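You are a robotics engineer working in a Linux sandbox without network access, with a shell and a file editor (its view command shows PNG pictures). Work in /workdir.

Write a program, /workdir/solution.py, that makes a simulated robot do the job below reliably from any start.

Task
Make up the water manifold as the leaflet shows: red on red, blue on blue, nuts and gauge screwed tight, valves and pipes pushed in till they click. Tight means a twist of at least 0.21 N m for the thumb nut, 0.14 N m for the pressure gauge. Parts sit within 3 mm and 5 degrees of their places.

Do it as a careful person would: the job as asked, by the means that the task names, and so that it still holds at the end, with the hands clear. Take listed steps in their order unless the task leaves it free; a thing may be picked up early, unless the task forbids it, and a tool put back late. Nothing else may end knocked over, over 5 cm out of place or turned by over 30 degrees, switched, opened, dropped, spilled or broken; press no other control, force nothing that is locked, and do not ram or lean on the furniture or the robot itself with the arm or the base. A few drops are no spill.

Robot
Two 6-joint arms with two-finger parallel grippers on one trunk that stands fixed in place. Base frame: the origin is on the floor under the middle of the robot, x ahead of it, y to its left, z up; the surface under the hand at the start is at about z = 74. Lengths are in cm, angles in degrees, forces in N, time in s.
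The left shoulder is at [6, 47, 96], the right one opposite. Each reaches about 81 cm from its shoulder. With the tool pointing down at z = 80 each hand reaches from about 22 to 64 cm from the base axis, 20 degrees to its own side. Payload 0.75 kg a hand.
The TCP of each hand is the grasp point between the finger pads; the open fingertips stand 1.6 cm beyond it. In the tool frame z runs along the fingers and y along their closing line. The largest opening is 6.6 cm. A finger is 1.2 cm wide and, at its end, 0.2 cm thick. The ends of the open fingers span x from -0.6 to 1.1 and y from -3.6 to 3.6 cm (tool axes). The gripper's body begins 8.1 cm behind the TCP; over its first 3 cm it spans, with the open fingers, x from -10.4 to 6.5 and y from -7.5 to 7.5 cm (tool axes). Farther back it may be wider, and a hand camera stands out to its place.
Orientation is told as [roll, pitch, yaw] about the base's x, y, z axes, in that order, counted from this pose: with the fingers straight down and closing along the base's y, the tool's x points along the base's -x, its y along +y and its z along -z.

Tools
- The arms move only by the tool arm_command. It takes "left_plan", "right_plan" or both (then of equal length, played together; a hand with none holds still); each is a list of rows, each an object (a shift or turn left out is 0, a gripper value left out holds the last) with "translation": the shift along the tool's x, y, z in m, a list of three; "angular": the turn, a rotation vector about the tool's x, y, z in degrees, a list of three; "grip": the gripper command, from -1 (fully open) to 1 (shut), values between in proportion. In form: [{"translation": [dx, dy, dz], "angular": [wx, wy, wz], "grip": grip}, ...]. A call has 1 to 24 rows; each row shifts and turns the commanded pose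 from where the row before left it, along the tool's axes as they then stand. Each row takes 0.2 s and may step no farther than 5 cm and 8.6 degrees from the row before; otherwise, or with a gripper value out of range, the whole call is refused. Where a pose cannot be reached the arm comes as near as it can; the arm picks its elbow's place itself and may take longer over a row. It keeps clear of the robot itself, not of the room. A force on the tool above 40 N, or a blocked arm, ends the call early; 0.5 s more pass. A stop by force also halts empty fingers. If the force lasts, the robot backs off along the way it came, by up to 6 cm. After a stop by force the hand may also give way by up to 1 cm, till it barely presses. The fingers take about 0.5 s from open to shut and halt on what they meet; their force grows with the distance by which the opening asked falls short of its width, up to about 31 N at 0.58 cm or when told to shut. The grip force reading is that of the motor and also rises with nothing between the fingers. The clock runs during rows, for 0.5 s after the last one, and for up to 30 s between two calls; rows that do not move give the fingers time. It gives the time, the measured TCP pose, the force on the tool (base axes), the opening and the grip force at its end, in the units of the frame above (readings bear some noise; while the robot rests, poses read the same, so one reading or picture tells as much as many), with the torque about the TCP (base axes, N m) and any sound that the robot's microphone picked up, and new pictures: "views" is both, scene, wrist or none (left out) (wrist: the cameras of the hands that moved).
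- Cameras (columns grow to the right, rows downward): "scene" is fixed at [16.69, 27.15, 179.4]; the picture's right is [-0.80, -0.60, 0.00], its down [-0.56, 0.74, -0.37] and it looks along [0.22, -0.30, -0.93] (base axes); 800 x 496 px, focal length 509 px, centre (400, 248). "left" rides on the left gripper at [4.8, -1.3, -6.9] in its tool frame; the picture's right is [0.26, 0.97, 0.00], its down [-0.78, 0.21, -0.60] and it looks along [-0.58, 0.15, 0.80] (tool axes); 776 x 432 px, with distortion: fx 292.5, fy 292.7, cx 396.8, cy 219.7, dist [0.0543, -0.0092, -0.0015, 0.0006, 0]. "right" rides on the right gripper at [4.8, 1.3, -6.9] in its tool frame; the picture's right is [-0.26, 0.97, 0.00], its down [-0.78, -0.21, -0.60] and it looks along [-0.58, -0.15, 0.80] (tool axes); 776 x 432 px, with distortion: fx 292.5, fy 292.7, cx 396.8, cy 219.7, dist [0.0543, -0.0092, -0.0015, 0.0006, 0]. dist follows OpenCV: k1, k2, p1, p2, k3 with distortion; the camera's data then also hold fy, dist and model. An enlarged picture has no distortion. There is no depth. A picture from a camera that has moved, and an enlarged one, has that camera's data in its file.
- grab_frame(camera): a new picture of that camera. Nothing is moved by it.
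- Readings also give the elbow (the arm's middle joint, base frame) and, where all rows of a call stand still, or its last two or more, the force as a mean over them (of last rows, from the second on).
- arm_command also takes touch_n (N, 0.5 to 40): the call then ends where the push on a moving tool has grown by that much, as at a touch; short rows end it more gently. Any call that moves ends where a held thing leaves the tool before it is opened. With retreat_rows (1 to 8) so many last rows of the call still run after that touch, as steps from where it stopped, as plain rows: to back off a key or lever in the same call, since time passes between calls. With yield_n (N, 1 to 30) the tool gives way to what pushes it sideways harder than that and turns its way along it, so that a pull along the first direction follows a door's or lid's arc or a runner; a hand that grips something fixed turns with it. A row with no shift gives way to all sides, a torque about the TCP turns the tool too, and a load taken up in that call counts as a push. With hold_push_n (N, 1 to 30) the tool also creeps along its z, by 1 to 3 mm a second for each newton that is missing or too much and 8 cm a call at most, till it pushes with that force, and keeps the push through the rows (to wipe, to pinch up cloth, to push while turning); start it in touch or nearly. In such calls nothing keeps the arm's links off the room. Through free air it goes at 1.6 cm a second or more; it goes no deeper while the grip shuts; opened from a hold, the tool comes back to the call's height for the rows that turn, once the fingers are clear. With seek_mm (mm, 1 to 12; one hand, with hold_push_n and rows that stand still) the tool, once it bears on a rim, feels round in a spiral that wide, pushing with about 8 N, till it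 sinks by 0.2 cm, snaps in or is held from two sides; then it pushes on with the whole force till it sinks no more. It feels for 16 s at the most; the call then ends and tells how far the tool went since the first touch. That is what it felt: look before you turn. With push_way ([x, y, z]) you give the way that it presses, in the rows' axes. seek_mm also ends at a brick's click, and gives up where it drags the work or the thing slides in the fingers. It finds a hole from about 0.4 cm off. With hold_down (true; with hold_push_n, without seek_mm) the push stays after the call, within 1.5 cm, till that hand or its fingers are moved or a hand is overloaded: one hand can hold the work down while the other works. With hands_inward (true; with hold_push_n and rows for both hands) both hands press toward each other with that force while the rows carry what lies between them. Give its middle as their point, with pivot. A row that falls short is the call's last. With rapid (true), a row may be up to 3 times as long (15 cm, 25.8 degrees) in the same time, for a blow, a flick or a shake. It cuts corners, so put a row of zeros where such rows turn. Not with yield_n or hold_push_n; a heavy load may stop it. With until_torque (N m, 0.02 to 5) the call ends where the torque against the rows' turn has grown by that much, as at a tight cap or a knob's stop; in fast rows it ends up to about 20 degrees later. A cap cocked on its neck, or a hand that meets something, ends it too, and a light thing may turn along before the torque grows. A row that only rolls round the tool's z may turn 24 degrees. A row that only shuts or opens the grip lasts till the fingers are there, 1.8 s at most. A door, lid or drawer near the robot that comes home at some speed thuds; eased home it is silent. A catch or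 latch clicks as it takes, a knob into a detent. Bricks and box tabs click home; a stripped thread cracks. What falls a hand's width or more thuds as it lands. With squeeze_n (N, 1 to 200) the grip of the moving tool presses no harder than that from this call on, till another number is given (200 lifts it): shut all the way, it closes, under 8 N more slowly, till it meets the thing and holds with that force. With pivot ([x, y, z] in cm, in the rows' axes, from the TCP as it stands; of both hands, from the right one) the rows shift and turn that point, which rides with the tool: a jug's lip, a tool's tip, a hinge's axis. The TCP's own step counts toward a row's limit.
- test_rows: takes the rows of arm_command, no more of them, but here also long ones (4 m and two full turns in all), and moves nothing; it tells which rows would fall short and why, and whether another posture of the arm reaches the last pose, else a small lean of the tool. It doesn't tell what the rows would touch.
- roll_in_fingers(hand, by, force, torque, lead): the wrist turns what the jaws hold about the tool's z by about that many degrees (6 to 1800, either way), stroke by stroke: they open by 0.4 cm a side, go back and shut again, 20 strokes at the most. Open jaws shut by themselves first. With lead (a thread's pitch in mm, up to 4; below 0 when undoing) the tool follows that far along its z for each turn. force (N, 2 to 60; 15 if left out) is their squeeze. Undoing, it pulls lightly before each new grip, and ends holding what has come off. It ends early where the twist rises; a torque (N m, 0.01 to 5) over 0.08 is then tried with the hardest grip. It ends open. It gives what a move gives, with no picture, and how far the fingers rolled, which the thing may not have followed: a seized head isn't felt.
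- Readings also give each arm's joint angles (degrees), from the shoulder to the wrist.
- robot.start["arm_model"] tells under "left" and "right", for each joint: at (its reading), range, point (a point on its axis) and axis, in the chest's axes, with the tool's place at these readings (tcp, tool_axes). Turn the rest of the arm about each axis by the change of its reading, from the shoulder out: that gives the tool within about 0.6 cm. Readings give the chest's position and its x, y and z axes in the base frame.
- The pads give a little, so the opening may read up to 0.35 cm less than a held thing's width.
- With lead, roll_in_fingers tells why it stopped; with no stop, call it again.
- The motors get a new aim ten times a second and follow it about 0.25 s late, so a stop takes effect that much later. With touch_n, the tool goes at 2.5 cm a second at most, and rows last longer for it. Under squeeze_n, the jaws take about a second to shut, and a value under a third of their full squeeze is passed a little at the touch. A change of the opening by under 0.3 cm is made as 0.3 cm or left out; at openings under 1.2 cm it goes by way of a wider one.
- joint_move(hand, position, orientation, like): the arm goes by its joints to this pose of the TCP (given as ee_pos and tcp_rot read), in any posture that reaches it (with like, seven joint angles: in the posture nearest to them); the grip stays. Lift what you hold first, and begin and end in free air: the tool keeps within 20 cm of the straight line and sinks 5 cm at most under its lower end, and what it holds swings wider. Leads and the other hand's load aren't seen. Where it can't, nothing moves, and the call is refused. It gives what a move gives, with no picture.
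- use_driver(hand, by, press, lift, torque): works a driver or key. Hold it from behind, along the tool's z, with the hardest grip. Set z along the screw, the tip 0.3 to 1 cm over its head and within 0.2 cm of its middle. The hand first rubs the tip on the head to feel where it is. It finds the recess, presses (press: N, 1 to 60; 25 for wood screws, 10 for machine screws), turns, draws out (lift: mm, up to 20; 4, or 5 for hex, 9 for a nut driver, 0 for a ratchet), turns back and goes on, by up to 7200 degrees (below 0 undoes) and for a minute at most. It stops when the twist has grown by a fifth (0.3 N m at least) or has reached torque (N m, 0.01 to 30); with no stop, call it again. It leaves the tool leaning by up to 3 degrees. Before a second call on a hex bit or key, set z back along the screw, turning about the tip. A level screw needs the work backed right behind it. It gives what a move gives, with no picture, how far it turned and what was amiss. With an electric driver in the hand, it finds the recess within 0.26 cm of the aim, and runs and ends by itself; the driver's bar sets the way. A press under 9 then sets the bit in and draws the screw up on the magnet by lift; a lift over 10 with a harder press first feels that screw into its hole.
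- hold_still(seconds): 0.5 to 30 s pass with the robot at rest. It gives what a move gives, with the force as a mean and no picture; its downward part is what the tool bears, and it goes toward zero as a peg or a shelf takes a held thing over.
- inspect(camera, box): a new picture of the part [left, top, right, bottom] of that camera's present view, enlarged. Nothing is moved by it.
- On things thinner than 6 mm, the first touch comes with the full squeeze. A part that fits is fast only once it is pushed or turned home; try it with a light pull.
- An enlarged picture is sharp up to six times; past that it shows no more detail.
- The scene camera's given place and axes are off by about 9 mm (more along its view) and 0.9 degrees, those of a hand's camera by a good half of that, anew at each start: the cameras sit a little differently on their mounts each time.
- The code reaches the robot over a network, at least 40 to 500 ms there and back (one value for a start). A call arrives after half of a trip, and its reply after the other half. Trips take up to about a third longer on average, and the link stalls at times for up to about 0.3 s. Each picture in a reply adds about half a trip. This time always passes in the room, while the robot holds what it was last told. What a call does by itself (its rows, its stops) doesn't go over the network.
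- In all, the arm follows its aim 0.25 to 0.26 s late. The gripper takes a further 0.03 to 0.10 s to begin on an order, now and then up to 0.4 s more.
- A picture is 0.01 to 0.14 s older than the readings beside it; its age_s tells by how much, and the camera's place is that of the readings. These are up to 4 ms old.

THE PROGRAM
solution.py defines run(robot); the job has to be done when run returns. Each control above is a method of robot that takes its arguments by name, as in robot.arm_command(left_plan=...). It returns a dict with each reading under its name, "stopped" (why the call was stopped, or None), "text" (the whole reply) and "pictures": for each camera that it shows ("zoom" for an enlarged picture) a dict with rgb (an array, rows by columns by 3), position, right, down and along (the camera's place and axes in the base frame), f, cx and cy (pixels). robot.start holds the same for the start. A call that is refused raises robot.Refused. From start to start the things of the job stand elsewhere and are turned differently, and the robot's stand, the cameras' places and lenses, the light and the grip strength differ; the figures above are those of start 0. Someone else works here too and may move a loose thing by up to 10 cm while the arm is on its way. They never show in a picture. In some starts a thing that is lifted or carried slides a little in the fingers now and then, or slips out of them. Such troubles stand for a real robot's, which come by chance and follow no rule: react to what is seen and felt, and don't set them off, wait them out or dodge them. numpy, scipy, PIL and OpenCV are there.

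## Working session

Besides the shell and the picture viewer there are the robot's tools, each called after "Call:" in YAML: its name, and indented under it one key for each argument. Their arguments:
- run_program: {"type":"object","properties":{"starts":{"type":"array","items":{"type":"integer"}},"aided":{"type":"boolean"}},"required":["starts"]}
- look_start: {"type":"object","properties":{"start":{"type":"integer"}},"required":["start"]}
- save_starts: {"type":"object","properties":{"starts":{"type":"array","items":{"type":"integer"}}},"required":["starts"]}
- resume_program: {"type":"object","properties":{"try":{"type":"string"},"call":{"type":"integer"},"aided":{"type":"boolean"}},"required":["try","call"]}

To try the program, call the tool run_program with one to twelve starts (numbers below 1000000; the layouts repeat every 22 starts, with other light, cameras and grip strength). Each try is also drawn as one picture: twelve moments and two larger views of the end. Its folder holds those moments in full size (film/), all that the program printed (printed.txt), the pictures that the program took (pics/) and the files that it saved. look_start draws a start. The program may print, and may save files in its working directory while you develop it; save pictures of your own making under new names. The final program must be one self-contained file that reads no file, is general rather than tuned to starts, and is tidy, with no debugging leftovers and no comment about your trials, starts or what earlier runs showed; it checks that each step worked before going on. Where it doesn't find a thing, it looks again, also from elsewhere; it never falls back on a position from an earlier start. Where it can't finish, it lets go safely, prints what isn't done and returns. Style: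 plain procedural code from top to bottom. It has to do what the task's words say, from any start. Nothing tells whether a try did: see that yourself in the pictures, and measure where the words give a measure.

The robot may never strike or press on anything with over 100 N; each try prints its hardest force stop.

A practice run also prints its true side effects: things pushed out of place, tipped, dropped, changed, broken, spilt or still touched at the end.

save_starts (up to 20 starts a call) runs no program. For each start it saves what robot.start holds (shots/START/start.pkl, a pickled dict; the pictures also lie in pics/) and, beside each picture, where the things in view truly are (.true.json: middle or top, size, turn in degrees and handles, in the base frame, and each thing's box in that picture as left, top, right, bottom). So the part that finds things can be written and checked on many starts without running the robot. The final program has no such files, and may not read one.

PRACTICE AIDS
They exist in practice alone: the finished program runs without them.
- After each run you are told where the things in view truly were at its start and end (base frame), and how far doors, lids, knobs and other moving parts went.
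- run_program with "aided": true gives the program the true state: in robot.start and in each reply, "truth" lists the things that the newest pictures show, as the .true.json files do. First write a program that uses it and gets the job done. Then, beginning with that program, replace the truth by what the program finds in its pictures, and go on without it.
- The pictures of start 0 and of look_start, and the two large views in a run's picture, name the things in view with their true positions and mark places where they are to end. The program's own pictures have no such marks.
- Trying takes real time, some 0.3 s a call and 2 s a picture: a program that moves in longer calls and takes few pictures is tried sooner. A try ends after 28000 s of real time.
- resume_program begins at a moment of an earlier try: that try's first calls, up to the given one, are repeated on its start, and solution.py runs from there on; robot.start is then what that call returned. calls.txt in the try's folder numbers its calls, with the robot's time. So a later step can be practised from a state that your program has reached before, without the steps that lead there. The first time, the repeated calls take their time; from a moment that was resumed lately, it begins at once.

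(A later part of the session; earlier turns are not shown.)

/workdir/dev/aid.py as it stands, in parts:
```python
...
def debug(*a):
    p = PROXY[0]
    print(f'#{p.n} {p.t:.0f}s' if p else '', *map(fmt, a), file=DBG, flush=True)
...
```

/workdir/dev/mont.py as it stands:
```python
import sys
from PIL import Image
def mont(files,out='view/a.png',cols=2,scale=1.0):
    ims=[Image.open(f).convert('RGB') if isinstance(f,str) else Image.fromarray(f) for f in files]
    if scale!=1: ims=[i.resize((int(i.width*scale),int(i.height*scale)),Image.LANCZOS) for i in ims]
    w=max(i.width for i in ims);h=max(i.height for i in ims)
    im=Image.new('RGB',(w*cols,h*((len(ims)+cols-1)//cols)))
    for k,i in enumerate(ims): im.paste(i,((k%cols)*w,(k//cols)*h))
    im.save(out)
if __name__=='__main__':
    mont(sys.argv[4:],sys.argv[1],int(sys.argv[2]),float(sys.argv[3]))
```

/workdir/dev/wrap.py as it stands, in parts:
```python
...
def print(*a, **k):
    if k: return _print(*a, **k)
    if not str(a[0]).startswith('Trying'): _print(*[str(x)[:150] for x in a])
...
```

```bash
cd /workdir && cat src/e_fit.py; sed -n 1,40p src/c_rays.py
```

```text
# ---------------------------------------------------------------- fitting models to pictures

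# For each material: its usual colour, and how much its lightness and its two hues vary (on a log scale).
LOOKS = {WOOD: ((186, 157, 121), (0.28, 0.04, 0.05)), RED: ((190, 60, 58), (0.3, 0.2, 0.1)),
         BLUE: ((60, 98, 180), (0.3, 0.13, 0.13)), BRASS: ((160, 120, 45), (0.45, 0.11, 0.2)),
         COPPER: ((172, 95, 55), (0.4, 0.16, 0.13)), WHITE: ((235, 235, 232), (0.22, 0.04, 0.04)),
         BLACK: ((50, 49, 48), (0.3, 0.05, 0.05)), STEEL: ((175, 173, 170), (0.4, 0.05, 0.05)),
         HOLE: ((50, 38, 27), (0.33, 0.1, 0.1)), BORE: ((72, 42, 8), (0.3, 0.13, 0.2)),
         HAND: ((50, 50, 50), (0.3, 0.05, 0.05)), SILVER: ((200, 190, 175), (0.35, 0.06, 0.08)),
         PAPER: ((188, 182, 172), (0.3, 0.04, 0.05)), ANY: ((186, 157, 121), (0.5, 0.2, 0.2))}
MODEL_FLAW = 0.025


def colour_features(rgb):
    """Lightness and two hues on a log scale, so that an edge looks alike in any light."""
    mix = np.array([[1 / 3, 1 / 3, 1 / 3], [1, -1, 0], [0, 1, -1]], np.float32)
    return np.log(np.asarray(rgb, np.float32) + 25) @ mix.T


COLOUR = colour_features([LOOKS[m][0] for m in sorted(LOOKS)])
SPREAD = np.array([LOOKS[m][1] for m in sorted(LOOKS)])


def make_view(picture):
    """A pinhole view of a picture that the robot sent."""
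    rgb, f, cx, cy = picture['rgb'], picture['f'], picture['cx'], picture['cy']
    valid = np.ones(rgb.shape[:2], np.uint8)
    if picture.get('dist') is not None:
        real = np.array([[f, 0, cx - 0.5], [0, picture.get('fy', f), cy - 0.5], [0, 0, 1]])
        ideal = np.array([[f, 0, cx - 0.5], [0, f, cy - 0.5], [0, 0, 1]])
        maps = cv2.initUndistortRectifyMap(real, np.array(picture['dist']), None, ideal, rgb.shape[1::-1], cv2.CV_32FC1)
        rgb = cv2.remap(rgb, *maps, cv2.INTER_LINEAR, borderMode=cv2.BORDER_REPLICATE)
        valid = cv2.remap(valid, *maps, cv2.INTER_NEAREST)
    axes = Rotation.from_matrix(np.c_[picture['right'], picture['down'], picture['along']]).as_matrix()
    return Record(rgb=rgb, features=colour_features(rgb), f=f, centre=np.array([cx - 0.5, cy - 0.5]),
                  pose=pose(picture['position'], axes), valid=valid)


def project(view, points):
    local = apply(inverse(view.pose), points)
    return view.centre + view.f * local[..., :2] / np.maximum(local[..., 2:], 1e-3)


def pixel_rays(view, pixels):
    return unit(np.c_[(pixels - view.centre) / view.f, np.ones(len(pixels))]) @ view.pose[:3, :3].T


def in_view(view, pixels, margin=3):
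    size = np.array(view.valid.shape[::-1])
    inside = ((pixels >= margin) & (pixels < size - margin)).all(-1)
    cell = np.clip(pixels, 0, size - 1).astype(int)
    return inside & (view.valid[cell[..., 1], cell[..., 0]] > 0)


def look_up(image, pixels):
    grid = np.ascontiguousarray(pixels, np.float32)
    return cv2.remap(image, grid, None, cv2.INTER_LINEAR, borderMode=cv2.BORDER_REPLICATE)


def visible_edges(view, group, others, most=1500, spacing=2.5):
    """Where the group's models say that one material meets another in the view, and how that edge should look."""
    eye, things = view.pose[:3, 3], list(group) + list(others)
    outlines = [outline_points(thing, eye) for thing in group]
    points, tangents = (np.concatenate(rows) for rows in zip(*outlines))
    owner = np.repeat(np.arange(len(group)), [len(rows[0]) for rows in outlines])
    pixels = project(view, points)
    along = project(view, points + 0.12 * tangents) - pixels
    length = norm(along, axis=1) + 1e-9
    normals = np.c_[along[:, 1], -along[:, 0]] / length[:, None]
    share = np.minimum(length / spacing, 1) * in_view(view, pixels) * ((points - eye) @ view.pose[:3, 2] > 2)
    weight = np.bincount(owner, share, len(group))[owner] + 100
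    share *= np.minimum(4 * most / weight ** 0.6 / max((share / weight ** 0.6).sum(), 1e-3), 1)
    keep = np.flatnonzero(np.diff(np.floor(np.cumsum(share)), prepend=0) > 0)

    def beside(offset):
        both = np.r_[pixels[keep] + offset * normals[keep], pixels[keep] - offset * normals[keep]]
        return [values.reshape(2, -1) for values in cast(things, eye, pixel_rays(view, both))]

    distance, sides, hit = beside(0.25)
    away = norm(points[keep] - eye, axis=1)
    good = (sides[0] != sides[1]) & ((sides != HAND).all(0) | (sides == WHITE).any(0)) & (hit == owner[keep]).any(0)
    good &= np.abs(distance.min(0) - away) < 0.15 + np.sqrt(away / view.f)
    keep, sides = keep[good], sides[:, good]
    good = (beside(1.8)[1] == sides).all(0)
    keep, sides = keep[good], sides[:, good]
    step = COLOUR[sides[0]] - COLOUR[sides[1]]
    weights = step / (SPREAD[sides[0]] ** 2 + SPREAD[sides[1]] ** 2 + np.array([0.1, 0.05, 0.05]) ** 2)
    contrast = (weights * step).sum(1)
    good = contrast > 1.5
    keep, weights = keep[good], weights[good] / contrast[good, None]
    return Record(points=points[keep], pixels=pixels[keep], normals=normals[keep], weights=weights.astype(np.float32),
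                  owner=owner[keep], index=keep, sides=sides[:, good])


def pixel_motion(view, points, frame):
    """How far each point moves in the picture for a unit of each shift and turn about the frame."""
    local = apply(inverse(view.pose), points)
    by_point = np.zeros((len(points), 2, 3))
    by_point[:, 0, 0] = by_point[:, 1, 1] = 1
    by_point[:, :, 2] = -local[:, :2] / local[:, 2:]
    by_point = by_point * (view.f / local[:, 2, None, None]) @ view.pose[:3, :3].T
    turns = [np.radians(np.cross(axis, points - frame[:3, 3])) for axis in frame[:3, :3].T]
    return np.concatenate([by_point @ frame[:3, :3], by_point @ np.stack(turns, 2)], 2)


def gradient_images(view, pixels, margin, blur):
    """The smoothed colour gradients around the pixels, scaled so that a full step reads 1, and their corner."""
    low = np.maximum(pixels.min(0) - margin, 0).astype(int)
    high = (pixels.max(0) + margin + 2).astype(int)
    smooth = cv2.GaussianBlur(view.features[low[1]:high[1], low[0]:high[0]], (0, 0), blur)
    scale = 2.5 * np.hypot(blur, 0.9) / 2
    return [cv2.Sobel(smooth, cv2.CV_32F, *order, ksize=1, scale=scale) for order in ((1, 0), (0, 1))], low


def edge_strength(gradients, corner, pixels, normals, weights):
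    """How much the picture looks like the expected edge at pixels (edges by trials by 2)."""
    across = sum(look_up(image, pixels - corner) * normals[:, axis, None, None].astype(np.float32)
                 for axis, image in enumerate(gradients))
    return np.einsum('ntc,nc->nt', across, weights)


def search(view, edges, members, free):
    """The amount of a freedom that lays its things' edges best on the picture, by narrowing random trials."""
    chosen = np.flatnonzero(members[edges.owner])
    size = free.spread.shape[1]
    if len(chosen) < 12:
        return np.zeros(size)
    chosen = chosen[np.linspace(0, len(chosen) - 1, min(260, len(chosen))).astype(int)]
    pixels, normals, weights = edges.pixels[chosen], edges.normals[chosen], edges.weights[chosen]
    motion = pixel_motion(view, edges.points[chosen], free.frame) @ free.spread
    random = np.random.default_rng(0)
    reach = np.sqrt(np.median((motion ** 2).sum((1, 2))))
    trials, blur = random.normal(size=(400 * size, size)), reach / 3.5
    trials[0] = 0
    while True:
        blur = max(blur, 1.0)
        gradients, corner = gradient_images(view, pixels, 3 * reach + 8, blur)
        moved = pixels[:, None] + np.einsum('nij,tj->nti', motion, trials, optimize=True)
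        strength = edge_strength(gradients, corner, moved, normals, weights)
        score = np.clip(strength, -0.15, 0.6).mean(0) - 0.004 * (trials ** 2).sum(1)
        best = trials[np.argsort(-score)[:25]]
        if blur <= 1.0:
            return best[0]
        blur /= 1.45
        sharpness = np.einsum('nij,nik->jk', motion, motion) / len(motion) / (0.7 * blur) ** 2 + 5 * np.eye(size)
        trials = np.r_[best, np.repeat(best, 24, 0) + random.multivariate_normal(np.zeros(size), inverse(sharpness), 600)]


def edge_offsets(view, edges, reach):
    """For each edge point, the offsets along its normal at which the picture has such an edge, and their strengths."""
    offsets = np.arange(-reach - 0.5, reach + 0.6, 0.5)
    gradients, corner = gradient_images(view, edges.pixels, reach + 6, 0.8)
    line = edges.pixels[:, None] + offsets[None, :, None] * edges.normals[:, None]
    strength = edge_strength(gradients, corner, line, edges.normals, edges.weights)
    before, middle, after = strength[:, :-2], strength[:, 1:-1], strength[:, 2:]
    peak = (middle >= before) & (middle > after) & (middle > 0.2)
    fine = 0.25 * (before - after) / np.minimum(before - 2 * middle + after, -1e-6)
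    return offsets[1:-1] + np.where(peak, fine, 0), np.where(peak, np.minimum(middle, 0.8), 0)


def freedom(things, frame, spread):
    """Things that may move as one body; spread holds the likely shifts and turns about the frame."""
    spread = np.diag(spread) if np.ndim(spread) == 1 else spread
    return Record(things=things, frame=frame, spread=spread[:, spread.any(0)])


def fit(view, things, freedoms, others=(), wide=(), most=1500):
    """Moves the things within their freedoms, the first outermost, till their edges fit the view.

    The freedoms listed in wide are searched first. The result tells each freedom's move and what stays uncertain
    of the first, and for each thing its pose, the number of its edge points in view and the share that was found.
    """
    members = np.array([[any(thing is member for member in free.things) for thing in things] for free in freedoms])
    ends = np.cumsum([free.spread.shape[1] for free in freedoms])
    parts = [slice(end - free.spread.shape[1], end) for end, free in zip(ends, freedoms)]
    amount, normal = np.zeros(ends[-1]), np.eye(ends[-1])
    counts, found = np.zeros(len(things)), np.zeros(len(things))

    def placed():
        moves = [about(free.frame, free.spread @ amount[part]) for free, part in zip(freedoms, parts)]
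        poses = np.array([thing.pose for thing in things])
        for move, inside in zip(moves[::-1], members[::-1]):
            poses[inside] = move @ poses[inside]
        return moves, poses

    def edges_now():
        return visible_edges(view, [Record(shape=thing.shape, pose=at) for thing, at in zip(things, placed()[1])], others, most)

    for index in wide:
        amount[parts[index]] = search(view, edges_now(), members[index], freedoms[index])
    for widths in ((3.0, 2.0, 1.5, 1.0), (1.5, 1.0, 0.8, 0.8)):
        edges = edges_now()
        if len(edges.points) < 12:
            break
        offsets, strengths = edge_offsets(view, edges, 2.5 * widths[0])
        slope = np.zeros((len(offsets), len(amount)))
        for free, part, inside, move in zip(freedoms, parts, members[:, edges.owner], placed()[0]):
            frame = pose(apply(move, free.frame[:3, 3]), free.frame[:3, :3])
            motion = pixel_motion(view, edges.points[inside], frame) @ free.spread
            slope[inside, part] = np.einsum('ni,nij->nj', edges.normals[inside], motion)
        change = np.zeros(len(amount))
        flaw = MODEL_FLAW * view.f / norm(edges.points - view.pose[:3, 3], axis=1, keepdims=True)
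        for width in np.hypot(np.repeat(widths, 2)[:, None, None], flaw):
            match = strengths * np.exp(-0.5 * ((offsets - (slope @ change)[:, None]) / width) ** 2)
            match /= (match.sum(1, keepdims=True) + 0.08) * (2 * width) ** 2
            normal = slope.T @ (slope * match.sum(1)[:, None]) + np.eye(len(amount))
            change = np.linalg.solve(normal, slope.T @ (match * offsets).sum(1) - amount)
        amount += change
        hit = ((np.abs(offsets - (slope @ change)[:, None]) < 1.2 + flaw) & (strengths > 0)).any(1)
        counts, found = np.bincount(edges.owner, minlength=len(things)), np.bincount(edges.owner, hit, len(things))
    moves, poses = placed()
    spread = freedoms[0].spread
    return Record(moves=moves, poses=poses, counts=counts, shares=found / np.maximum(counts, 1), count=counts.sum(),
                  share=found.sum() / max(counts.sum(), 1), strain=norm(amount[parts[0]]),
                  covariance=spread @ inverse(normal)[parts[0], parts[0]] @ spread.T)


# ---------------------------------------------------------------- solid models

WOOD, RED, BLUE, BRASS, COPPER, WHITE, BLACK, STEEL, HOLE, BORE, HAND, SILVER, PAPER, ANY = range(14)
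ALONG_X, ALONG_Y = turn(Y * 90), turn(X * -90)


def lathe(profile, at=(0, 0, 0), axes=np.eye(3)):
    """A solid of revolution from rows (radius, height, material of the surface up to the next row)."""
    return 'lathe', pose(at, axes), profile


def prism(outline, bottom, top, material, at=(0, 0, 0), axes=np.eye(3), top_outline=None):
    low = np.c_[outline, [bottom] * len(outline)]
    high = np.c_[outline if top_outline is None else top_outline, [top] * len(outline)]
    return 'prism', pose(at, axes), (low, high, material)


def rectangle(x, y):
    return [(x[0], y[0]), (x[1], y[0]), (x[1], y[1]), (x[0], y[1])]


def box(x, y, z, material):
    return prism(rectangle(x, y), *z, material)


def polygon(sides, radius, phase=0.0):
    angles = np.radians(phase + np.arange(sides) * 360 / sides)
    return radius * np.c_[np.cos(angles), np.sin(angles)]


def steps(length, spacing=0.12):
    count = max(2, int(length / spacing + 0.37))
    return (np.arange(count) + 0.5) / count


def make_shape(solids):
    """Turns solids into surfaces for casting rays and into points along their sharp edges."""
    bands, planes, materials, edges, corners = [], [], [], [np.zeros((0, 6))], []
    for kind, frame, data in solids:
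        if kind == 'lathe':
```

```bash
cd /workdir && grep -H " check " runs/02[5-9]*/debug.txt runs/03*/debug.txt | python3 -c "
import sys
n=0
for l in sys.stdin:
    w=l.split(); g,a,s=map(float,w[-3:]); n+=1
    if a>2 and g<0.0*a or (s<=.3 and a>2 and g<.45*a): print(w[0][5:].replace('/debug.txt',''),' '.join(w[3:-3]),'%.2f'%(g/a),a,s)
print(n)
" | tail -70
```

```text
025_start50:#12 red valve -1.73 9.32 0.05
025_start50:#12 gauge -1.53 22.13 0.0
027_start33:#12 red valve -1.50 6.84 0.62
027_start35:#12 red valve -1.29 6.92 0.53
027_start35:#12 red valve -1.54 7.36 0.51
027_start37:#12 blue valve -1.72 11.08 0.12
027_start41:#12 red valve -1.77 15.26 0.06
027_start41:#12 red valve -1.81 16.07 0.06
027_start45:#12 red valve -1.61 8.0 0.18
027_start45:#12 red valve -1.71 8.64 0.1
027_start45:#12 blue valve -1.70 14.48 0.07
027_start45:#12 blue valve -1.73 14.83 0.07
027_start45:#12 blue valve -1.76 14.85 0.05
027_start45:#530 leaflet -0.03 1329.12 0.5
027_start46:#12 red valve -1.70 8.2 0.15
027_start47:#12 blue valve -1.79 13.24 0.06
027_start47:#12 gauge -1.52 23.87 0.0
027_start49:#12 red valve -1.54 20.48 0.1
027_start49:#12 bar -0.30 44.68 0.37
027_start49:#12 gauge -0.95 35.33 0.11
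027_start49:#206 gauge -0.03 38.01 0.87
027_start50:#12 red valve -1.66 8.8 0.11
027_start50:#12 red valve -1.71 9.32 0.08
027_start50:#12 gauge -1.52 22.13 0.0
027_start50:#901 red valve -0.06 9.4 0.61
027_start51:#12 blue valve -1.87 15.28 0.06
027_start51:#12 gauge -1.54 24.21 0.02
027_start51:#797 blue valve -0.57 9.48 0.05
027_start51:#1063 blue valve -0.91 8.44 0.18
027_start51:#1266 blue valve -0.30 9.04 0.22
027_start51:#1329 blue valve -0.50 8.36 0.1
027_start51:#1417 blue valve -0.18 8.76 0.22
027_start53:#12 red valve -1.63 8.48 0.03
027_start53:#12 blue valve -1.74 10.56 0.07
027_start53:#12 gauge -1.53 22.35 0.0
027_start53:#291 bar -1.35 36.98 0.04
033_start223:#12 gauge -1.53 18.05 0.0
033_start223:#699 blue valve -0.18 9.25 0.82
033_start48:#12 bar -0.01 53.1 0.55
033_start48:#12 blue valve -0.77 20.32 0.08
033_start48:#12 gauge -1.44 37.66 0.08
033_start48:#125 bar -0.03 52.5 0.53
033_start49:#12 red valve -1.54 20.5 0.1
033_start49:#12 bar -0.30 44.57 0.39
033_start49:#12 gauge -0.93 35.8 0.13
033_start49:#119 gauge -0.00 39.34 0.95
033_start49:#270 gauge -0.04 39.32 0.95
033_start49:#376 bar -0.04 48.18 0.46
033_start49:#399 bar -0.05 48.07 0.45
033_start49:#435 bar -0.01 48.07 0.47
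033_start49:#453 bar -0.01 48.07 0.46
033_start49:#476 bar -0.05 48.06 0.47
033_start49:#497 bar -0.05 48.07 0.48
033_start49:#518 bar -0.05 48.06 0.47
033_start53:#12 red valve -1.63 8.48 0.04
033_start53:#12 blue valve -1.74 10.56 0.08
033_start53:#12 gauge -1.53 23.08 0.0
033_start54:#12 red valve -1.79 11.64 0.07
033_start54:#12 blue valve -1.81 19.33 0.02
033_start54:#12 gauge -1.54 28.29 0.02
033_start58:#12 blue valve -1.79 14.23 0.06
033_start58:#12 gauge -1.53 24.63 0.03
033_start60:#12 blue valve -1.76 13.8 0.06
033_start60:#12 gauge -1.54 24.48 0.02
033_start61:#12 blue valve -1.78 12.16 0.04
033_start62:#12 blue valve -1.74 11.72 0.07
033_start62:#12 gauge -1.54 23.71 0.0
033_start62:#738 blue valve -1.77 14.9 0.01
033_start66:#12 gauge -1.53 24.25 0.0
4215
```

```bash
cd /workdir && cat src/d_parts.py | sed -n 1,193p
```

```text
# ---------------------------------------------------------------- the kit and the hand

TABLE, TRAY_HEIGHT, BOARD_HEIGHT = 74.0, 2.4, 2.0
STUD_X, ROW_Y, STUD_TOP, BLOCK_HEIGHT = 12.8, 5.5, 8.7, 4.1
PORT_X, GAUGE_X, PORT_TOP, GAUGE_PORT_TOP, VALVE_TOP, SOCKET_DEPTH = (-2.9, 2.9, 8.7), -8.7, 6.0, 5.2, 7.6, 2.0
HANDLE_DIP = 16.0
SIDE = {RED: -1, BLUE: 1}
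SUNK = {'valve': 2.0, 'pipe': 2.1, 'gauge': 1.0}
BASES = ('board', 'tray', 'leaflet')
TIGHT = {'nut': 0.21, 'gauge': 0.14}
NAMES = {RED: 'red ', BLUE: 'blue ', None: ''}


def socket(bottom, top, at=(0, 0, 0)):
    return lathe([(1.2, bottom, BRASS), (1.2, top - 0.55, SILVER), (1.27, top - 0.55, SILVER), (1.27, top - 0.12, SILVER),
                  (1.2, top - 0.12, BRASS), (1.2, top, BRASS), (0.95, top, BRASS), (0.8, top - 0.15, BORE),
                  (0.8, top - SOCKET_DEPTH, BORE), (0, top - SOCKET_DEPTH, BORE)], at)


def dark_hole(radius, x, y, top):
    return lathe([(radius, top + 0.01, HOLE), (0, top + 0.01, HOLE)], (x, y, 0))


def board_solids(_):
    top = BOARD_HEIGHT
    solids = [box((-16.5, 16.5), (-10, 10), (0, top), WOOD)]
    solids += [box((-10, 10), (side * 3.125, side * 7.875), (top, top + 0.02), colour) for colour, side in SIDE.items()]
    for x in (-STUD_X, STUD_X):
        solids += [lathe([(0.35, top, ANY), (0.35, STUD_TOP - 1.35, STEEL), (0.38, STUD_TOP - 1.3, STEEL),
                          (0.38, STUD_TOP - 0.2, STEEL), (0.27, STUD_TOP, STEEL), (0, STUD_TOP, STEEL)], (x, 0, 0)),
                   prism(polygon(6, 0.68), top, top + 0.6, ANY, (x, 0, 0))]
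        for y in (-ROW_Y, ROW_Y):
            for side in (-1, 1):
                solids += [box((x - 1.52, x + 1.52), (y + side * 1.67, y + side * 2.0), (top, top + 0.94), BLACK),
                           box((x + side * 1.18, x + side * 1.52), (y - 2.0, y + 2.0), (top, top + 0.94), BLACK)]
    return solids


def header_solids(colour):
    axis = (0, 0, 2.6)
    solids = [lathe([(1.2, -11.75, COPPER), (1.2, 11.75, COPPER)], axis, ALONG_X),
              lathe([(1.1, 13.85, colour), (1.1, 16.1, colour), (0, 16.1, colour)], axis, ALONG_X),
              prism(polygon(6, 1.25, 30), -14.7, -13.85, BRASS, axis, ALONG_X)]
    for x in (-STUD_X, STUD_X):
        solids += [box((x - 1.06, x + 1.06), (-1.55, 1.55), (0, BLOCK_HEIGHT), colour),
                   lathe([(0.3, BLOCK_HEIGHT, colour), (0.3, 4.6, colour), (0.15, 4.8, colour), (0, 4.8, colour)], (x, 0, 0))]
    solids += [socket(3.2, PORT_TOP, (x, 0, 0)) for x in PORT_X]
    if colour == RED:
        return solids + [prism(polygon(6, 1.1, 30), 3.4, 5.1, BRASS, (GAUGE_X, 0, 0))]
    top = GAUGE_PORT_TOP
    return solids + [lathe([(1.07, 3.2, BRASS), (1.07, top, BRASS), (0.77, top, BRASS), (0.65, top - 0.12, BORE),
                            (0.65, top - 1.2, BORE), (0, top - 1.2, BORE)], (GAUGE_X, 0, 0))]


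def valve_solids(colour):
    return [lathe([(0, 0, COPPER), (0.75, 0, COPPER), (0.75, 2.0, COPPER)]), prism(polygon(6, 1.2), 2.0, 3.2, BRASS),
            lathe([(1.2, 3.2, BRASS), (1.2, 3.64, colour), (1.2, 4.55, BRASS)]), socket(4.55, VALVE_TOP),
            box((-0.6, 0.6), (-2.4, -1.9), (2.68, 5.9), colour),
            lathe([(0.47, -1.9, BRASS), (0.47, -1.1, BRASS)], (0, 0, 4.1), ALONG_Y)]


def pipe_solids(colour):
    return [lathe([(0, 0, colour), (0.75, 0, colour), (0.75, 8.86, WHITE), (0.92, 8.86, WHITE), (0.92, 10, WHITE), (0, 10, WHITE)])]


def nut_solids(_):
    return [lathe([(0.42, 0, BRASS), (0.85, 0, BRASS), (0.85, 0.5, BLACK), (1.51, 0.5, BLACK), (1.51, 1.55, BLACK),
                   (1.39, 1.7, BLACK), (0, 1.7, BLACK)]), dark_hole(0.42, 0, 0, -0.02)]


def bar_solids(_):
    holes = ((0.4, -ROW_Y), (0.46, 0), (0.4, ROW_Y))
    return [box((-1.2, 1.2), (-6.8, 6.8), (0, 1.2), STEEL)] + [dark_hole(r, 0, y, top) for r, y in holes for top in (-0.02, 1.2)]


def gauge_solids(_):
    return [lathe([(0, 0, BRASS), (0.54, 0, BRASS), (0.61, 0.07, BRASS), (0.61, 1.0, BRASS), (0.86, 1.0, BRASS),
                   (0.86, 2.17, BLACK), (2.25, 2.17, BLACK), (2.45, 2.37, BLACK), (2.45, 4.2, BLACK), (2.35, 4.3, BLACK),
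                   (2.2, 4.31, WHITE), (0, 4.31, WHITE)])]


def tray_slots(colour):
    """Where a tray holds its parts, seen from its header's place: kind, pose, and whether it is a hole."""
    side, top = SIDE[colour], TRAY_HEIGHT
    slots = [('header', flat_pose(0, 0, top), False), ('bar', flat_pose(7.7, side * 11.5, top), False),
             ('nut', flat_pose(14, side * 9, top), False)]
    for x in (-12, -5.5, 1):
        slots += [('valve', flat_pose(x, side * 17, 0.4, -90), True), ('pipe', flat_pose(x, side * 10, 0.3), True)]
    return slots + [('gauge', flat_pose(14, side * 17, top - 1.0), True)] * (colour == BLUE)


def tray_solids(colour):
    holes = [dark_hole(0.65 if kind == 'gauge' else 0.85, *slot[:2, 3], TRAY_HEIGHT)
             for kind, slot, hole in tray_slots(colour) if hole]
    return [box((-16.2, 16.8), (SIDE[colour] * -2.7, SIDE[colour] * 20.2), (0, TRAY_HEIGHT), WOOD)] + holes


def leaflet_solids(_):
    return [prism(rectangle((0, 19), (-21, 21)), 0, 26, PAPER, top_outline=rectangle((15.3, 15.6), (-21, 21)))]


def table_solids(_):
    return [box((20, 110), (-85, 85), (-3, 0), WOOD)]


# A finger's cross-sections from its tip back: z, its least and greatest x, and its inner and outer face.
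FINGER = np.array([(1.6, -0.16, 0.82, 0, 0.15), (-3.2, -1.89, 1.82, 0.46, 2.1), (-3.8, -2.1, 2.2, 0.52, 2.2),
                   (-4.6, -2.4, 3.0, 0.6, 2.6), (-5.9, -2.7, 3.0, 0.7, 2.6), (-8.1, -2.3, 2.5, 0.7, 2.6)])
PAD, CAMERA = np.array([0.2, 0, 0.7]), np.array([4.8, 0, -6.9])


def link_solids(size):
    radius, length = size
    return [lathe([(0, -4, HAND), (radius, -4, HAND), (radius, length + 2, HAND), (0, length + 2, HAND)])]


def finger_solids(side, tip_material=HAND):
    outlines = [rectangle(row[1:3], side * row[3:]) for row in FINGER]
    return [prism(outlines[i], FINGER[i, 0], FINGER[i + 1, 0], HAND if i else tip_material, top_outline=outlines[i + 1])
            for i in range(len(FINGER) - 1)]


SOLIDS = {'board': board_solids, 'header': header_solids, 'valve': valve_solids, 'pipe': pipe_solids, 'nut': nut_solids,
          'bar': bar_solids, 'gauge': gauge_solids, 'tray': tray_solids, 'leaflet': leaflet_solids, 'table': table_solids,
          'link': link_solids, 'finger': finger_solids, 'fingertip': lambda side: finger_solids(side, BLACK)}


@cache
def shape_of(kind, colour):
    return make_shape(SOLIDS[kind](colour))


def make_thing(kind, colour=None, at=np.eye(4)):
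    """A thing in the room. It rests on its base, if it has one, and moves with that."""
    return Record(kind=kind, colour=colour, shape=shape_of(kind, colour), pose=at, attitude=np.eye(3), base=None,
                  depth=0.0, seat=None, lost=False)


def name_of(thing):
    return NAMES[thing.colour] + thing.kind


def centre_of(thing):
    return apply(thing.pose, (thing.shape.low + thing.shape.high) / 2)


def root_of(thing):
    return thing if thing.base is None else root_of(thing.base)


def is_lost(thing):
    return thing.lost or (thing.base is not None and is_lost(thing.base))


def lift_off(thing):
    """Notes that a thing no longer rests where it did."""
    if thing.seat:
        thing.seat.part, thing.seat.fast, thing.seat.done = None, False, False
    thing.base, thing.seat = None, None


def lose(thing):
    """Notes that a thing has to be looked for, unless it is fast in its seat."""
    if not (thing.seat and thing.seat.fast):
        lift_off(thing)
        thing.lost = True


def come_to_rest(part, place):
    """Notes on what a part rests, how deep in it, and which way up."""
    part.base, part.depth, part.attitude, part.seat = place.base, place.depth, part.pose[:3, :3], place.seat
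    if place.seat:
        place.seat.part = part


def rolled_down(at):
    """A lying valve's pose once it has rolled till its handle touches the ground."""
    dip = np.degrees(np.arctan2(at[2, 1], abs(at[2, 0])))
    return at @ flat_pose(0, 0, 0, np.copysign(1, at[2, 0]) * (dip - HANDLE_DIP))


def of_kind(job, kind):
    return [thing for thing in job.things if thing.kind == kind]


def index_of(things, thing):
    return next(index for index, other in enumerate(things) if other is thing)


def without(things, left_out):
    return [thing for thing in things if not any(thing is other for other in left_out)]
```

```bash
cd /workdir && grep -E "trial|==" runs/033_start49/debug.txt | grep -E "bar|SETBACK" | cut -c1-170 | head -50; cat dev/ts.py | head -20; cat dev/n1.py | head -30
```

```text
#12 6s trial bar False None 52.73 68.42 0.39 [ 85.85 -64.5   74.01] [-0. -0.  1.]
#12 6s trial bar False None 52.68 68.41 0.39 [ 85.87 -64.5   74.01] [-0. -0.  1.]
#12 6s trial bar False None 52.19 68.06 0.36 [ 80.83 -64.54  74.01] [-0. -0.  1.]
#12 6s trial bar False None 52.04 68.06 0.36 [ 80.83 -64.54  74.01] [-0. -0.  1.]
#12 6s trial bar False None 52.13 68.09 0.35 [ 81.14 -64.54  74.01] [-0. -0.  1.]
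#12 6s trial bar False None 52.11 68.10 0.35 [ 81.13 -64.54  74.01] [-0. -0.  1.]
#12 6s trial bar False None 52.73 68.42 0.39 [ 85.85 -64.5   74.01] [-0. -0.  1.]
#12 6s trial bar False None 52.68 68.41 0.39 [ 85.87 -64.5   74.01] [-0. -0.  1.]
#12 6s trial bar False None 52.19 68.06 0.36 [ 80.83 -64.54  74.01] [-0. -0.  1.]
#12 6s trial bar False None 52.04 68.06 0.36 [ 80.83 -64.54  74.01] [-0. -0.  1.]
#12 6s trial bar False None 52.13 68.09 0.35 [ 81.14 -64.54  74.01] [-0. -0.  1.]
#12 6s trial bar False None 52.11 68.10 0.35 [ 81.13 -64.54  74.01] [-0. -0.  1.]
#12 6s == survey; lost ['bar', 'gauge']
#36 95s trial bar True None 13.02 17.05 0.64 [ 54.5  -21.94  76.41] [-0. -0.  1.]
#36 95s == route bar right 1.65 [ 54.5  -21.94  76.41] lean 0.00
#40 132s == SETBACK the bar is not where it was
#55 144s trial bar False None 52.90 68.28 0.38 [ 84.78 -64.67  74.01] [-0. -0.  1.]
#55 144s trial bar False None 52.89 68.28 0.38 [ 84.8  -64.67  74.01] [-0. -0.  1.]
#55 144s trial bar False None 51.81 67.65 0.40 [ 78.48 -64.71  74.01] [-0. -0.  1.]
#55 144s trial bar False None 51.77 67.65 0.39 [ 78.52 -64.7   74.01] [-0. -0.  1.]
#55 144s trial bar False None 51.75 67.65 0.39 [ 78.53 -64.7   74.01] [-0. -0.  1.]
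#55 144s trial bar False None 51.75 67.65 0.39 [ 78.53 -64.7   74.01] [-0. -0.  1.]
#55 144s trial bar False None 52.90 68.28 0.38 [ 84.78 -64.67  74.01] [-0. -0.  1.]
#55 144s trial bar False None 52.89 68.28 0.38 [ 84.8  -64.67  74.01] [-0. -0.  1.]
#55 144s trial bar False None 51.81 67.65 0.40 [ 78.48 -64.71  74.01] [-0. -0.  1.]
#55 144s trial bar False None 51.77 67.65 0.39 [ 78.52 -64.7   74.01] [-0. -0.  1.]
#55 144s trial bar False None 51.75 67.65 0.39 [ 78.53 -64.7   74.01] [-0. -0.  1.]
#55 144s trial bar False None 51.75 67.65 0.39 [ 78.53 -64.7   74.01] [-0. -0.  1.]
#55 144s == survey; lost ['bar']
#71 204s trial bar True None 4.46 21.22 0.61 [35.41  2.32 74.21] [-0. -0.  1.]
#71 204s == route bar right 3.43 [35.41  2.32 74.21] lean 10.00
#75 241s == SETBACK the bar is not where it was
#90 255s == survey; lost ['bar']
#93 267s trial bar False None 25.43 34.69 0.39 [24.73 11.91 74.01] [0. 0. 1.]
#93 267s trial bar False None 25.21 34.48 0.40 [24.74 12.05 74.01] [0. 0. 1.]
#93 267s trial bar False None 25.91 35.87 0.37 [24.74 10.16 74.01] [0. 0. 1.]
#93 267s trial bar False None 25.63 35.86 0.38 [24.74 10.21 74.01] [0. 0. 1.]
#93 267s trial bar False None 25.32 34.59 0.39 [24.73 11.93 74.01] [0. 0. 1.]
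#93 267s trial bar False None 25.03 34.57 0.39 [24.74 12.02 74.01] [0. 0. 1.]
#95 273s trial bar False None 22.78 35.03 0.38 [24.95  6.39 74.01] [0. 0. 1.]
#95 273s trial bar False None 22.80 35.03 0.37 [24.95  6.39 74.01] [0. 0. 1.]
#95 273s trial bar False None 22.68 35.02 0.37 [24.95  6.39 74.01] [0. 0. 1.]
#95 273s trial bar False None 22.67 35.02 0.37 [24.95  6.39 74.01] [0. 0. 1.]
#95 273s trial bar False None 20.26 35.84 0.04 [23.47 -4.67 74.01] [0. 0. 1.]
#95 273s trial bar False None 20.07 36.01 0.03 [23.51 -4.52 74.01] [0. 0. 1.]
#100 290s trial bar False None 16.19 22.21 0.54 [29.28  9.36 76.21] [0. 0. 1.]
#100 290s trial bar False None 16.19 22.21 0.53 [29.28  9.35 76.21] [0. 0. 1.]
#100 290s trial bar True None 14.49 19.49 0.63 [28.45  6.51 75.86] [0. 0. 1.]
#100 290s == route bar right 2.40 [28.45  6.51 75.86] lean 10.00
#104 328s == SETBACK the bar is not where it was
import re,glob,sys,pickle,numpy as np,collections
R=collections.defaultdict(list)
for d in sorted(sum([glob.glob(f'runs/{p}*') for p in sys.argv[1:]],[])):
    log=pickle.load(open(d+'/log.pkl','rb'))
    for l in open(d+'/debug.txt'):
        m=re.match(r'#(\d+) \S+ trial (.*?) (True|False) (\S+) (\S+) (\S+) (\S+) \[(.*?)\] \[(.*?)\]',l)
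        if not m or m[2].split()[-1] in('board','tray','leaflet'): continue
        n=int(m[1]); p=np.array(m[8].split(),float); kind=m[2].split()[-1]
        hand=log[n-1][0]=='arm_command'
        tr=[t for k in range(max(n-11,0) if not hand else n-1,n) for t in log[k][2].get('truth') or []]
        key={'bar':'bar','nut':'nut','valve':'valve','pipe':'pipe','header':'header','gauge':'gauge'}[kind]
        ds=[np.linalg.norm(np.array((t.get('centre') or t.get('top'))[:2])-p[:2]) for t in tr if key in t['name']]
        true=min(ds,default=99)<(6 if kind in('valve','pipe') else 3.5)
        if m[3]=='True': R[kind,hand,true].append(f'{float(m[7]):.2f}/{float(m[5])/float(m[6]):.2f}/{float(m[6]):.0f}'+('' if true or kind=='gauge' else f'({d[5:8]}_{d[14:]}#{n})'))
for k in sorted(R): print(k,len(R[k]),' '.join(sorted(R[k])[:9]))
exec(open('/workdir/dev/lib2.py').read())
def cases(run):
    f=open(glob.glob(f'runs/{run}*/cases.pkl')[0],'rb')
    while True:
        try: yield pickle.load(f)
        except EOFError: return
@cache
def pic_paths(run):
    log=pickle.load(open(glob.glob(f'runs/{run}*/log.pkl')[0],'rb'))
    ps=sorted([p for p in glob.glob(f'runs/{run}*/pics/*.png') if ('left' in p or 'right' in p) and '/000_' not in p],key=lambda p:int(os.path.basename(p).split('_')[0]))
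    ns=[n for n,(a,k,r) in enumerate(log,1) if k.get('views')=='wrist']
    assert len(ps)==len(ns),(len(ps),len(ns))
    return dict(zip(ns,ps))
def case_view(run,n,vpose):
    p=pic_paths(run)[n]; j=json.load(open(p[:-4]+'.json'))
    v=make_view(dict(j,rgb=np.array(Image.open(p).convert('RGB')))); v.pose=vpose; return v
def case(run,n,more=None):
    for c in cases(run):
        if c[0]==n and c[1]==more: return case_view(run,n,c[2]),[make_thing(*t) for t in c[3]],[make_thing(*t) for t in c[4]],c[5]
```

```bash
cd /workdir && python3 dev/ts.py 027 028 029 03 | cut -c1-330; cat dev/ed.py; cat dev/lib2.py | head -30
```

```text
def edit(p,*pairs):
    s=open(p).read()
    for a,b in zip(pairs[::2],pairs[1::2]):
        assert s.count(a)==1, (s.count(a),a)
        s=s.replace(a,b)
    open(p,'w').write(s)
def redo(p,start,end,new):
    s=open(p).read(); i=s.index(start); j=s.index(end,i+1) if end else len(s)
    open(p,'w').write(s[:i]+new+s[j:])
import sys, pickle, json, glob, time, os
os.chdir('/workdir'); sys.path.insert(0,'/workdir/dev')
from PIL import Image
OFFLINE=1
for n in sorted(glob.glob('src/*.py'))+['dev/aid.py']: exec(compile(open(n).read(), n, 'exec'), globals())
from mont import mont
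def truth_of(s):
    tr=json.load(open(f'shots/{s}/pics/000_scene.true.json'))
    return tr if isinstance(tr,list) else [v for v in tr.values() if isinstance(v,list)][0]
class SurveyRobot:
    def __init__(s, n):
        s.d = pickle.load(open(glob.glob(f'runs/*_start{n}/survey.pkl')[-1], 'rb'))
        s.start = dict(pickle.load(open(f'shots/{n % 22}/start.pkl', 'rb')), pictures=dict(pickle.load(open(f'shots/{n % 22}/start.pkl', 'rb'))['pictures'], scene=s.d['scene']), truth=s.d['truth'])
    def grab_frame(s, camera): return {'pictures': {'scene': s.d['scene']}}
    def inspect(s, camera, box):
        return {'pictures': {'zoom': min(s.d['tiles'], key=lambda t: abs(t[0][0] - box[0]) + abs(t[0][1] - box[1]))[1]}}
def crop(view, im, points, pad=20):
    p = project(view, np.array(points, float)); a = np.maximum(p.min(0) - pad, 0).astype(int); b = (p.max(0) + pad).astype(int)
    return im[a[1]:b[1], a[0]:b[0]]
def sheet(ims, cols, w, h, path='view/a.png'):
    out = np.zeros((-(-len(ims) // cols) * h, cols * w, 3), np.uint8)
    for i, im in enumerate(ims):
        k = min(w / im.shape[1], h / im.shape[0]); im = cv2.resize(im, None, fx=k, fy=k, interpolation=cv2.INTER_AREA if k < 1 else cv2.INTER_CUBIC)[:h, :w]
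        out[i // cols * h:i // cols * h + im.shape[0], i % cols * w:i % cols * w + im.shape[1]] = im
    cv2.imwrite(path, out[..., ::-1])Traceback (most recent call last):
  File "/workdir/dev/ts.py", line 9, in <module>
    hand=log[n-1][0]=='arm_command'
         ~~~^^^^^
IndexError: list index out of range
```

```bash
cd /workdir && python3 dev/ts.py 025 027 033 | cut -c1-330
```

```text
('bar', False, np.True_) 7 0.62/0.54/37 0.63/0.46/37 0.63/0.54/37 0.67/0.60/36 0.68/0.60/37 0.68/0.67/36 0.71/0.64/36
('bar', True, np.False_) 13 0.49/0.59/11(027_49#326) 0.53/0.71/37(027_49#56) 0.60/0.47/15(033_49#499) 0.61/0.21/21(033_49#71) 0.63/0.74/19(033_49#100) 0.64/0.76/17(033_49#36) 0.67/0.52/14(033_49#421) 0.86/0.50/8(033_49#478) 0.86/0.54/10(033_49#401)
('gauge', False, False) 21 0.80/0.73/13 0.95/0.73/21 0.96/0.68/34 0.98/0.70/24 0.98/0.81/21 1.00/0.58/23 1.00/0.58/23 1.00/0.66/22 1.00/0.66/25
('gauge', True, False) 3 0.88/0.42/35 0.95/0.59/34 0.98/0.46/31
('header', False, np.True_) 12 0.77/0.88/82 0.78/0.88/82 0.78/0.89/82 0.78/0.89/83 0.79/0.78/108 0.79/0.89/82 0.79/0.89/82 0.79/0.89/82 0.79/0.89/82
('nut', False, np.False_) 6 0.85/0.62/6(025_39#311) 0.86/0.55/8(027_45#731) 0.90/0.55/8(027_45#751) 1.00/0.71/9(033_62#378) 1.00/0.72/9(027_46#274) 1.00/0.75/9(025_39#259)
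('nut', False, np.True_) 5 0.81/0.56/8 0.94/0.71/8 1.00/0.71/8 1.00/0.75/8 1.00/0.76/8
('nut', True, np.False_) 1 0.93/0.45/6(033_62#403)
('pipe', False, np.False_) 3 0.90/0.80/11(027_45#1493) 0.92/0.76/11(027_45#1473) 1.00/0.95/10(033_60#806)
('pipe', False, np.True_) 5 0.97/0.85/8 0.98/0.74/9 1.00/1.00/10 1.00/1.10/6 1.00/1.13/6
('pipe', True, np.True_) 1 0.64/0.39/10
('valve', False, np.False_) 8 0.73/0.60/19(025_45#12) 0.76/0.57/20(027_45#12) 0.77/0.53/20(027_45#12) 0.78/0.58/20(025_45#12) 0.90/0.54/22(027_51#12) 0.91/0.77/21(027_37#876) 0.92/0.77/20(025_40#721) 0.97/0.48/10(027_51#606)
('valve', False, np.True_) 56 0.72/0.58/22 0.77/0.41/25 0.78/0.40/25 0.78/0.52/23 0.79/0.42/23 0.80/0.44/11 0.81/0.47/10 0.82/0.54/18 0.82/0.58/20
('valve', True, np.False_) 4 0.46/0.27/21(027_50#1261) 0.46/0.28/21(027_50#1195) 0.48/0.27/21(027_50#1091) 0.82/0.86/7(033_223#678)
('valve', True, np.True_) 2 0.79/0.67/22 0.89/0.83/25
```

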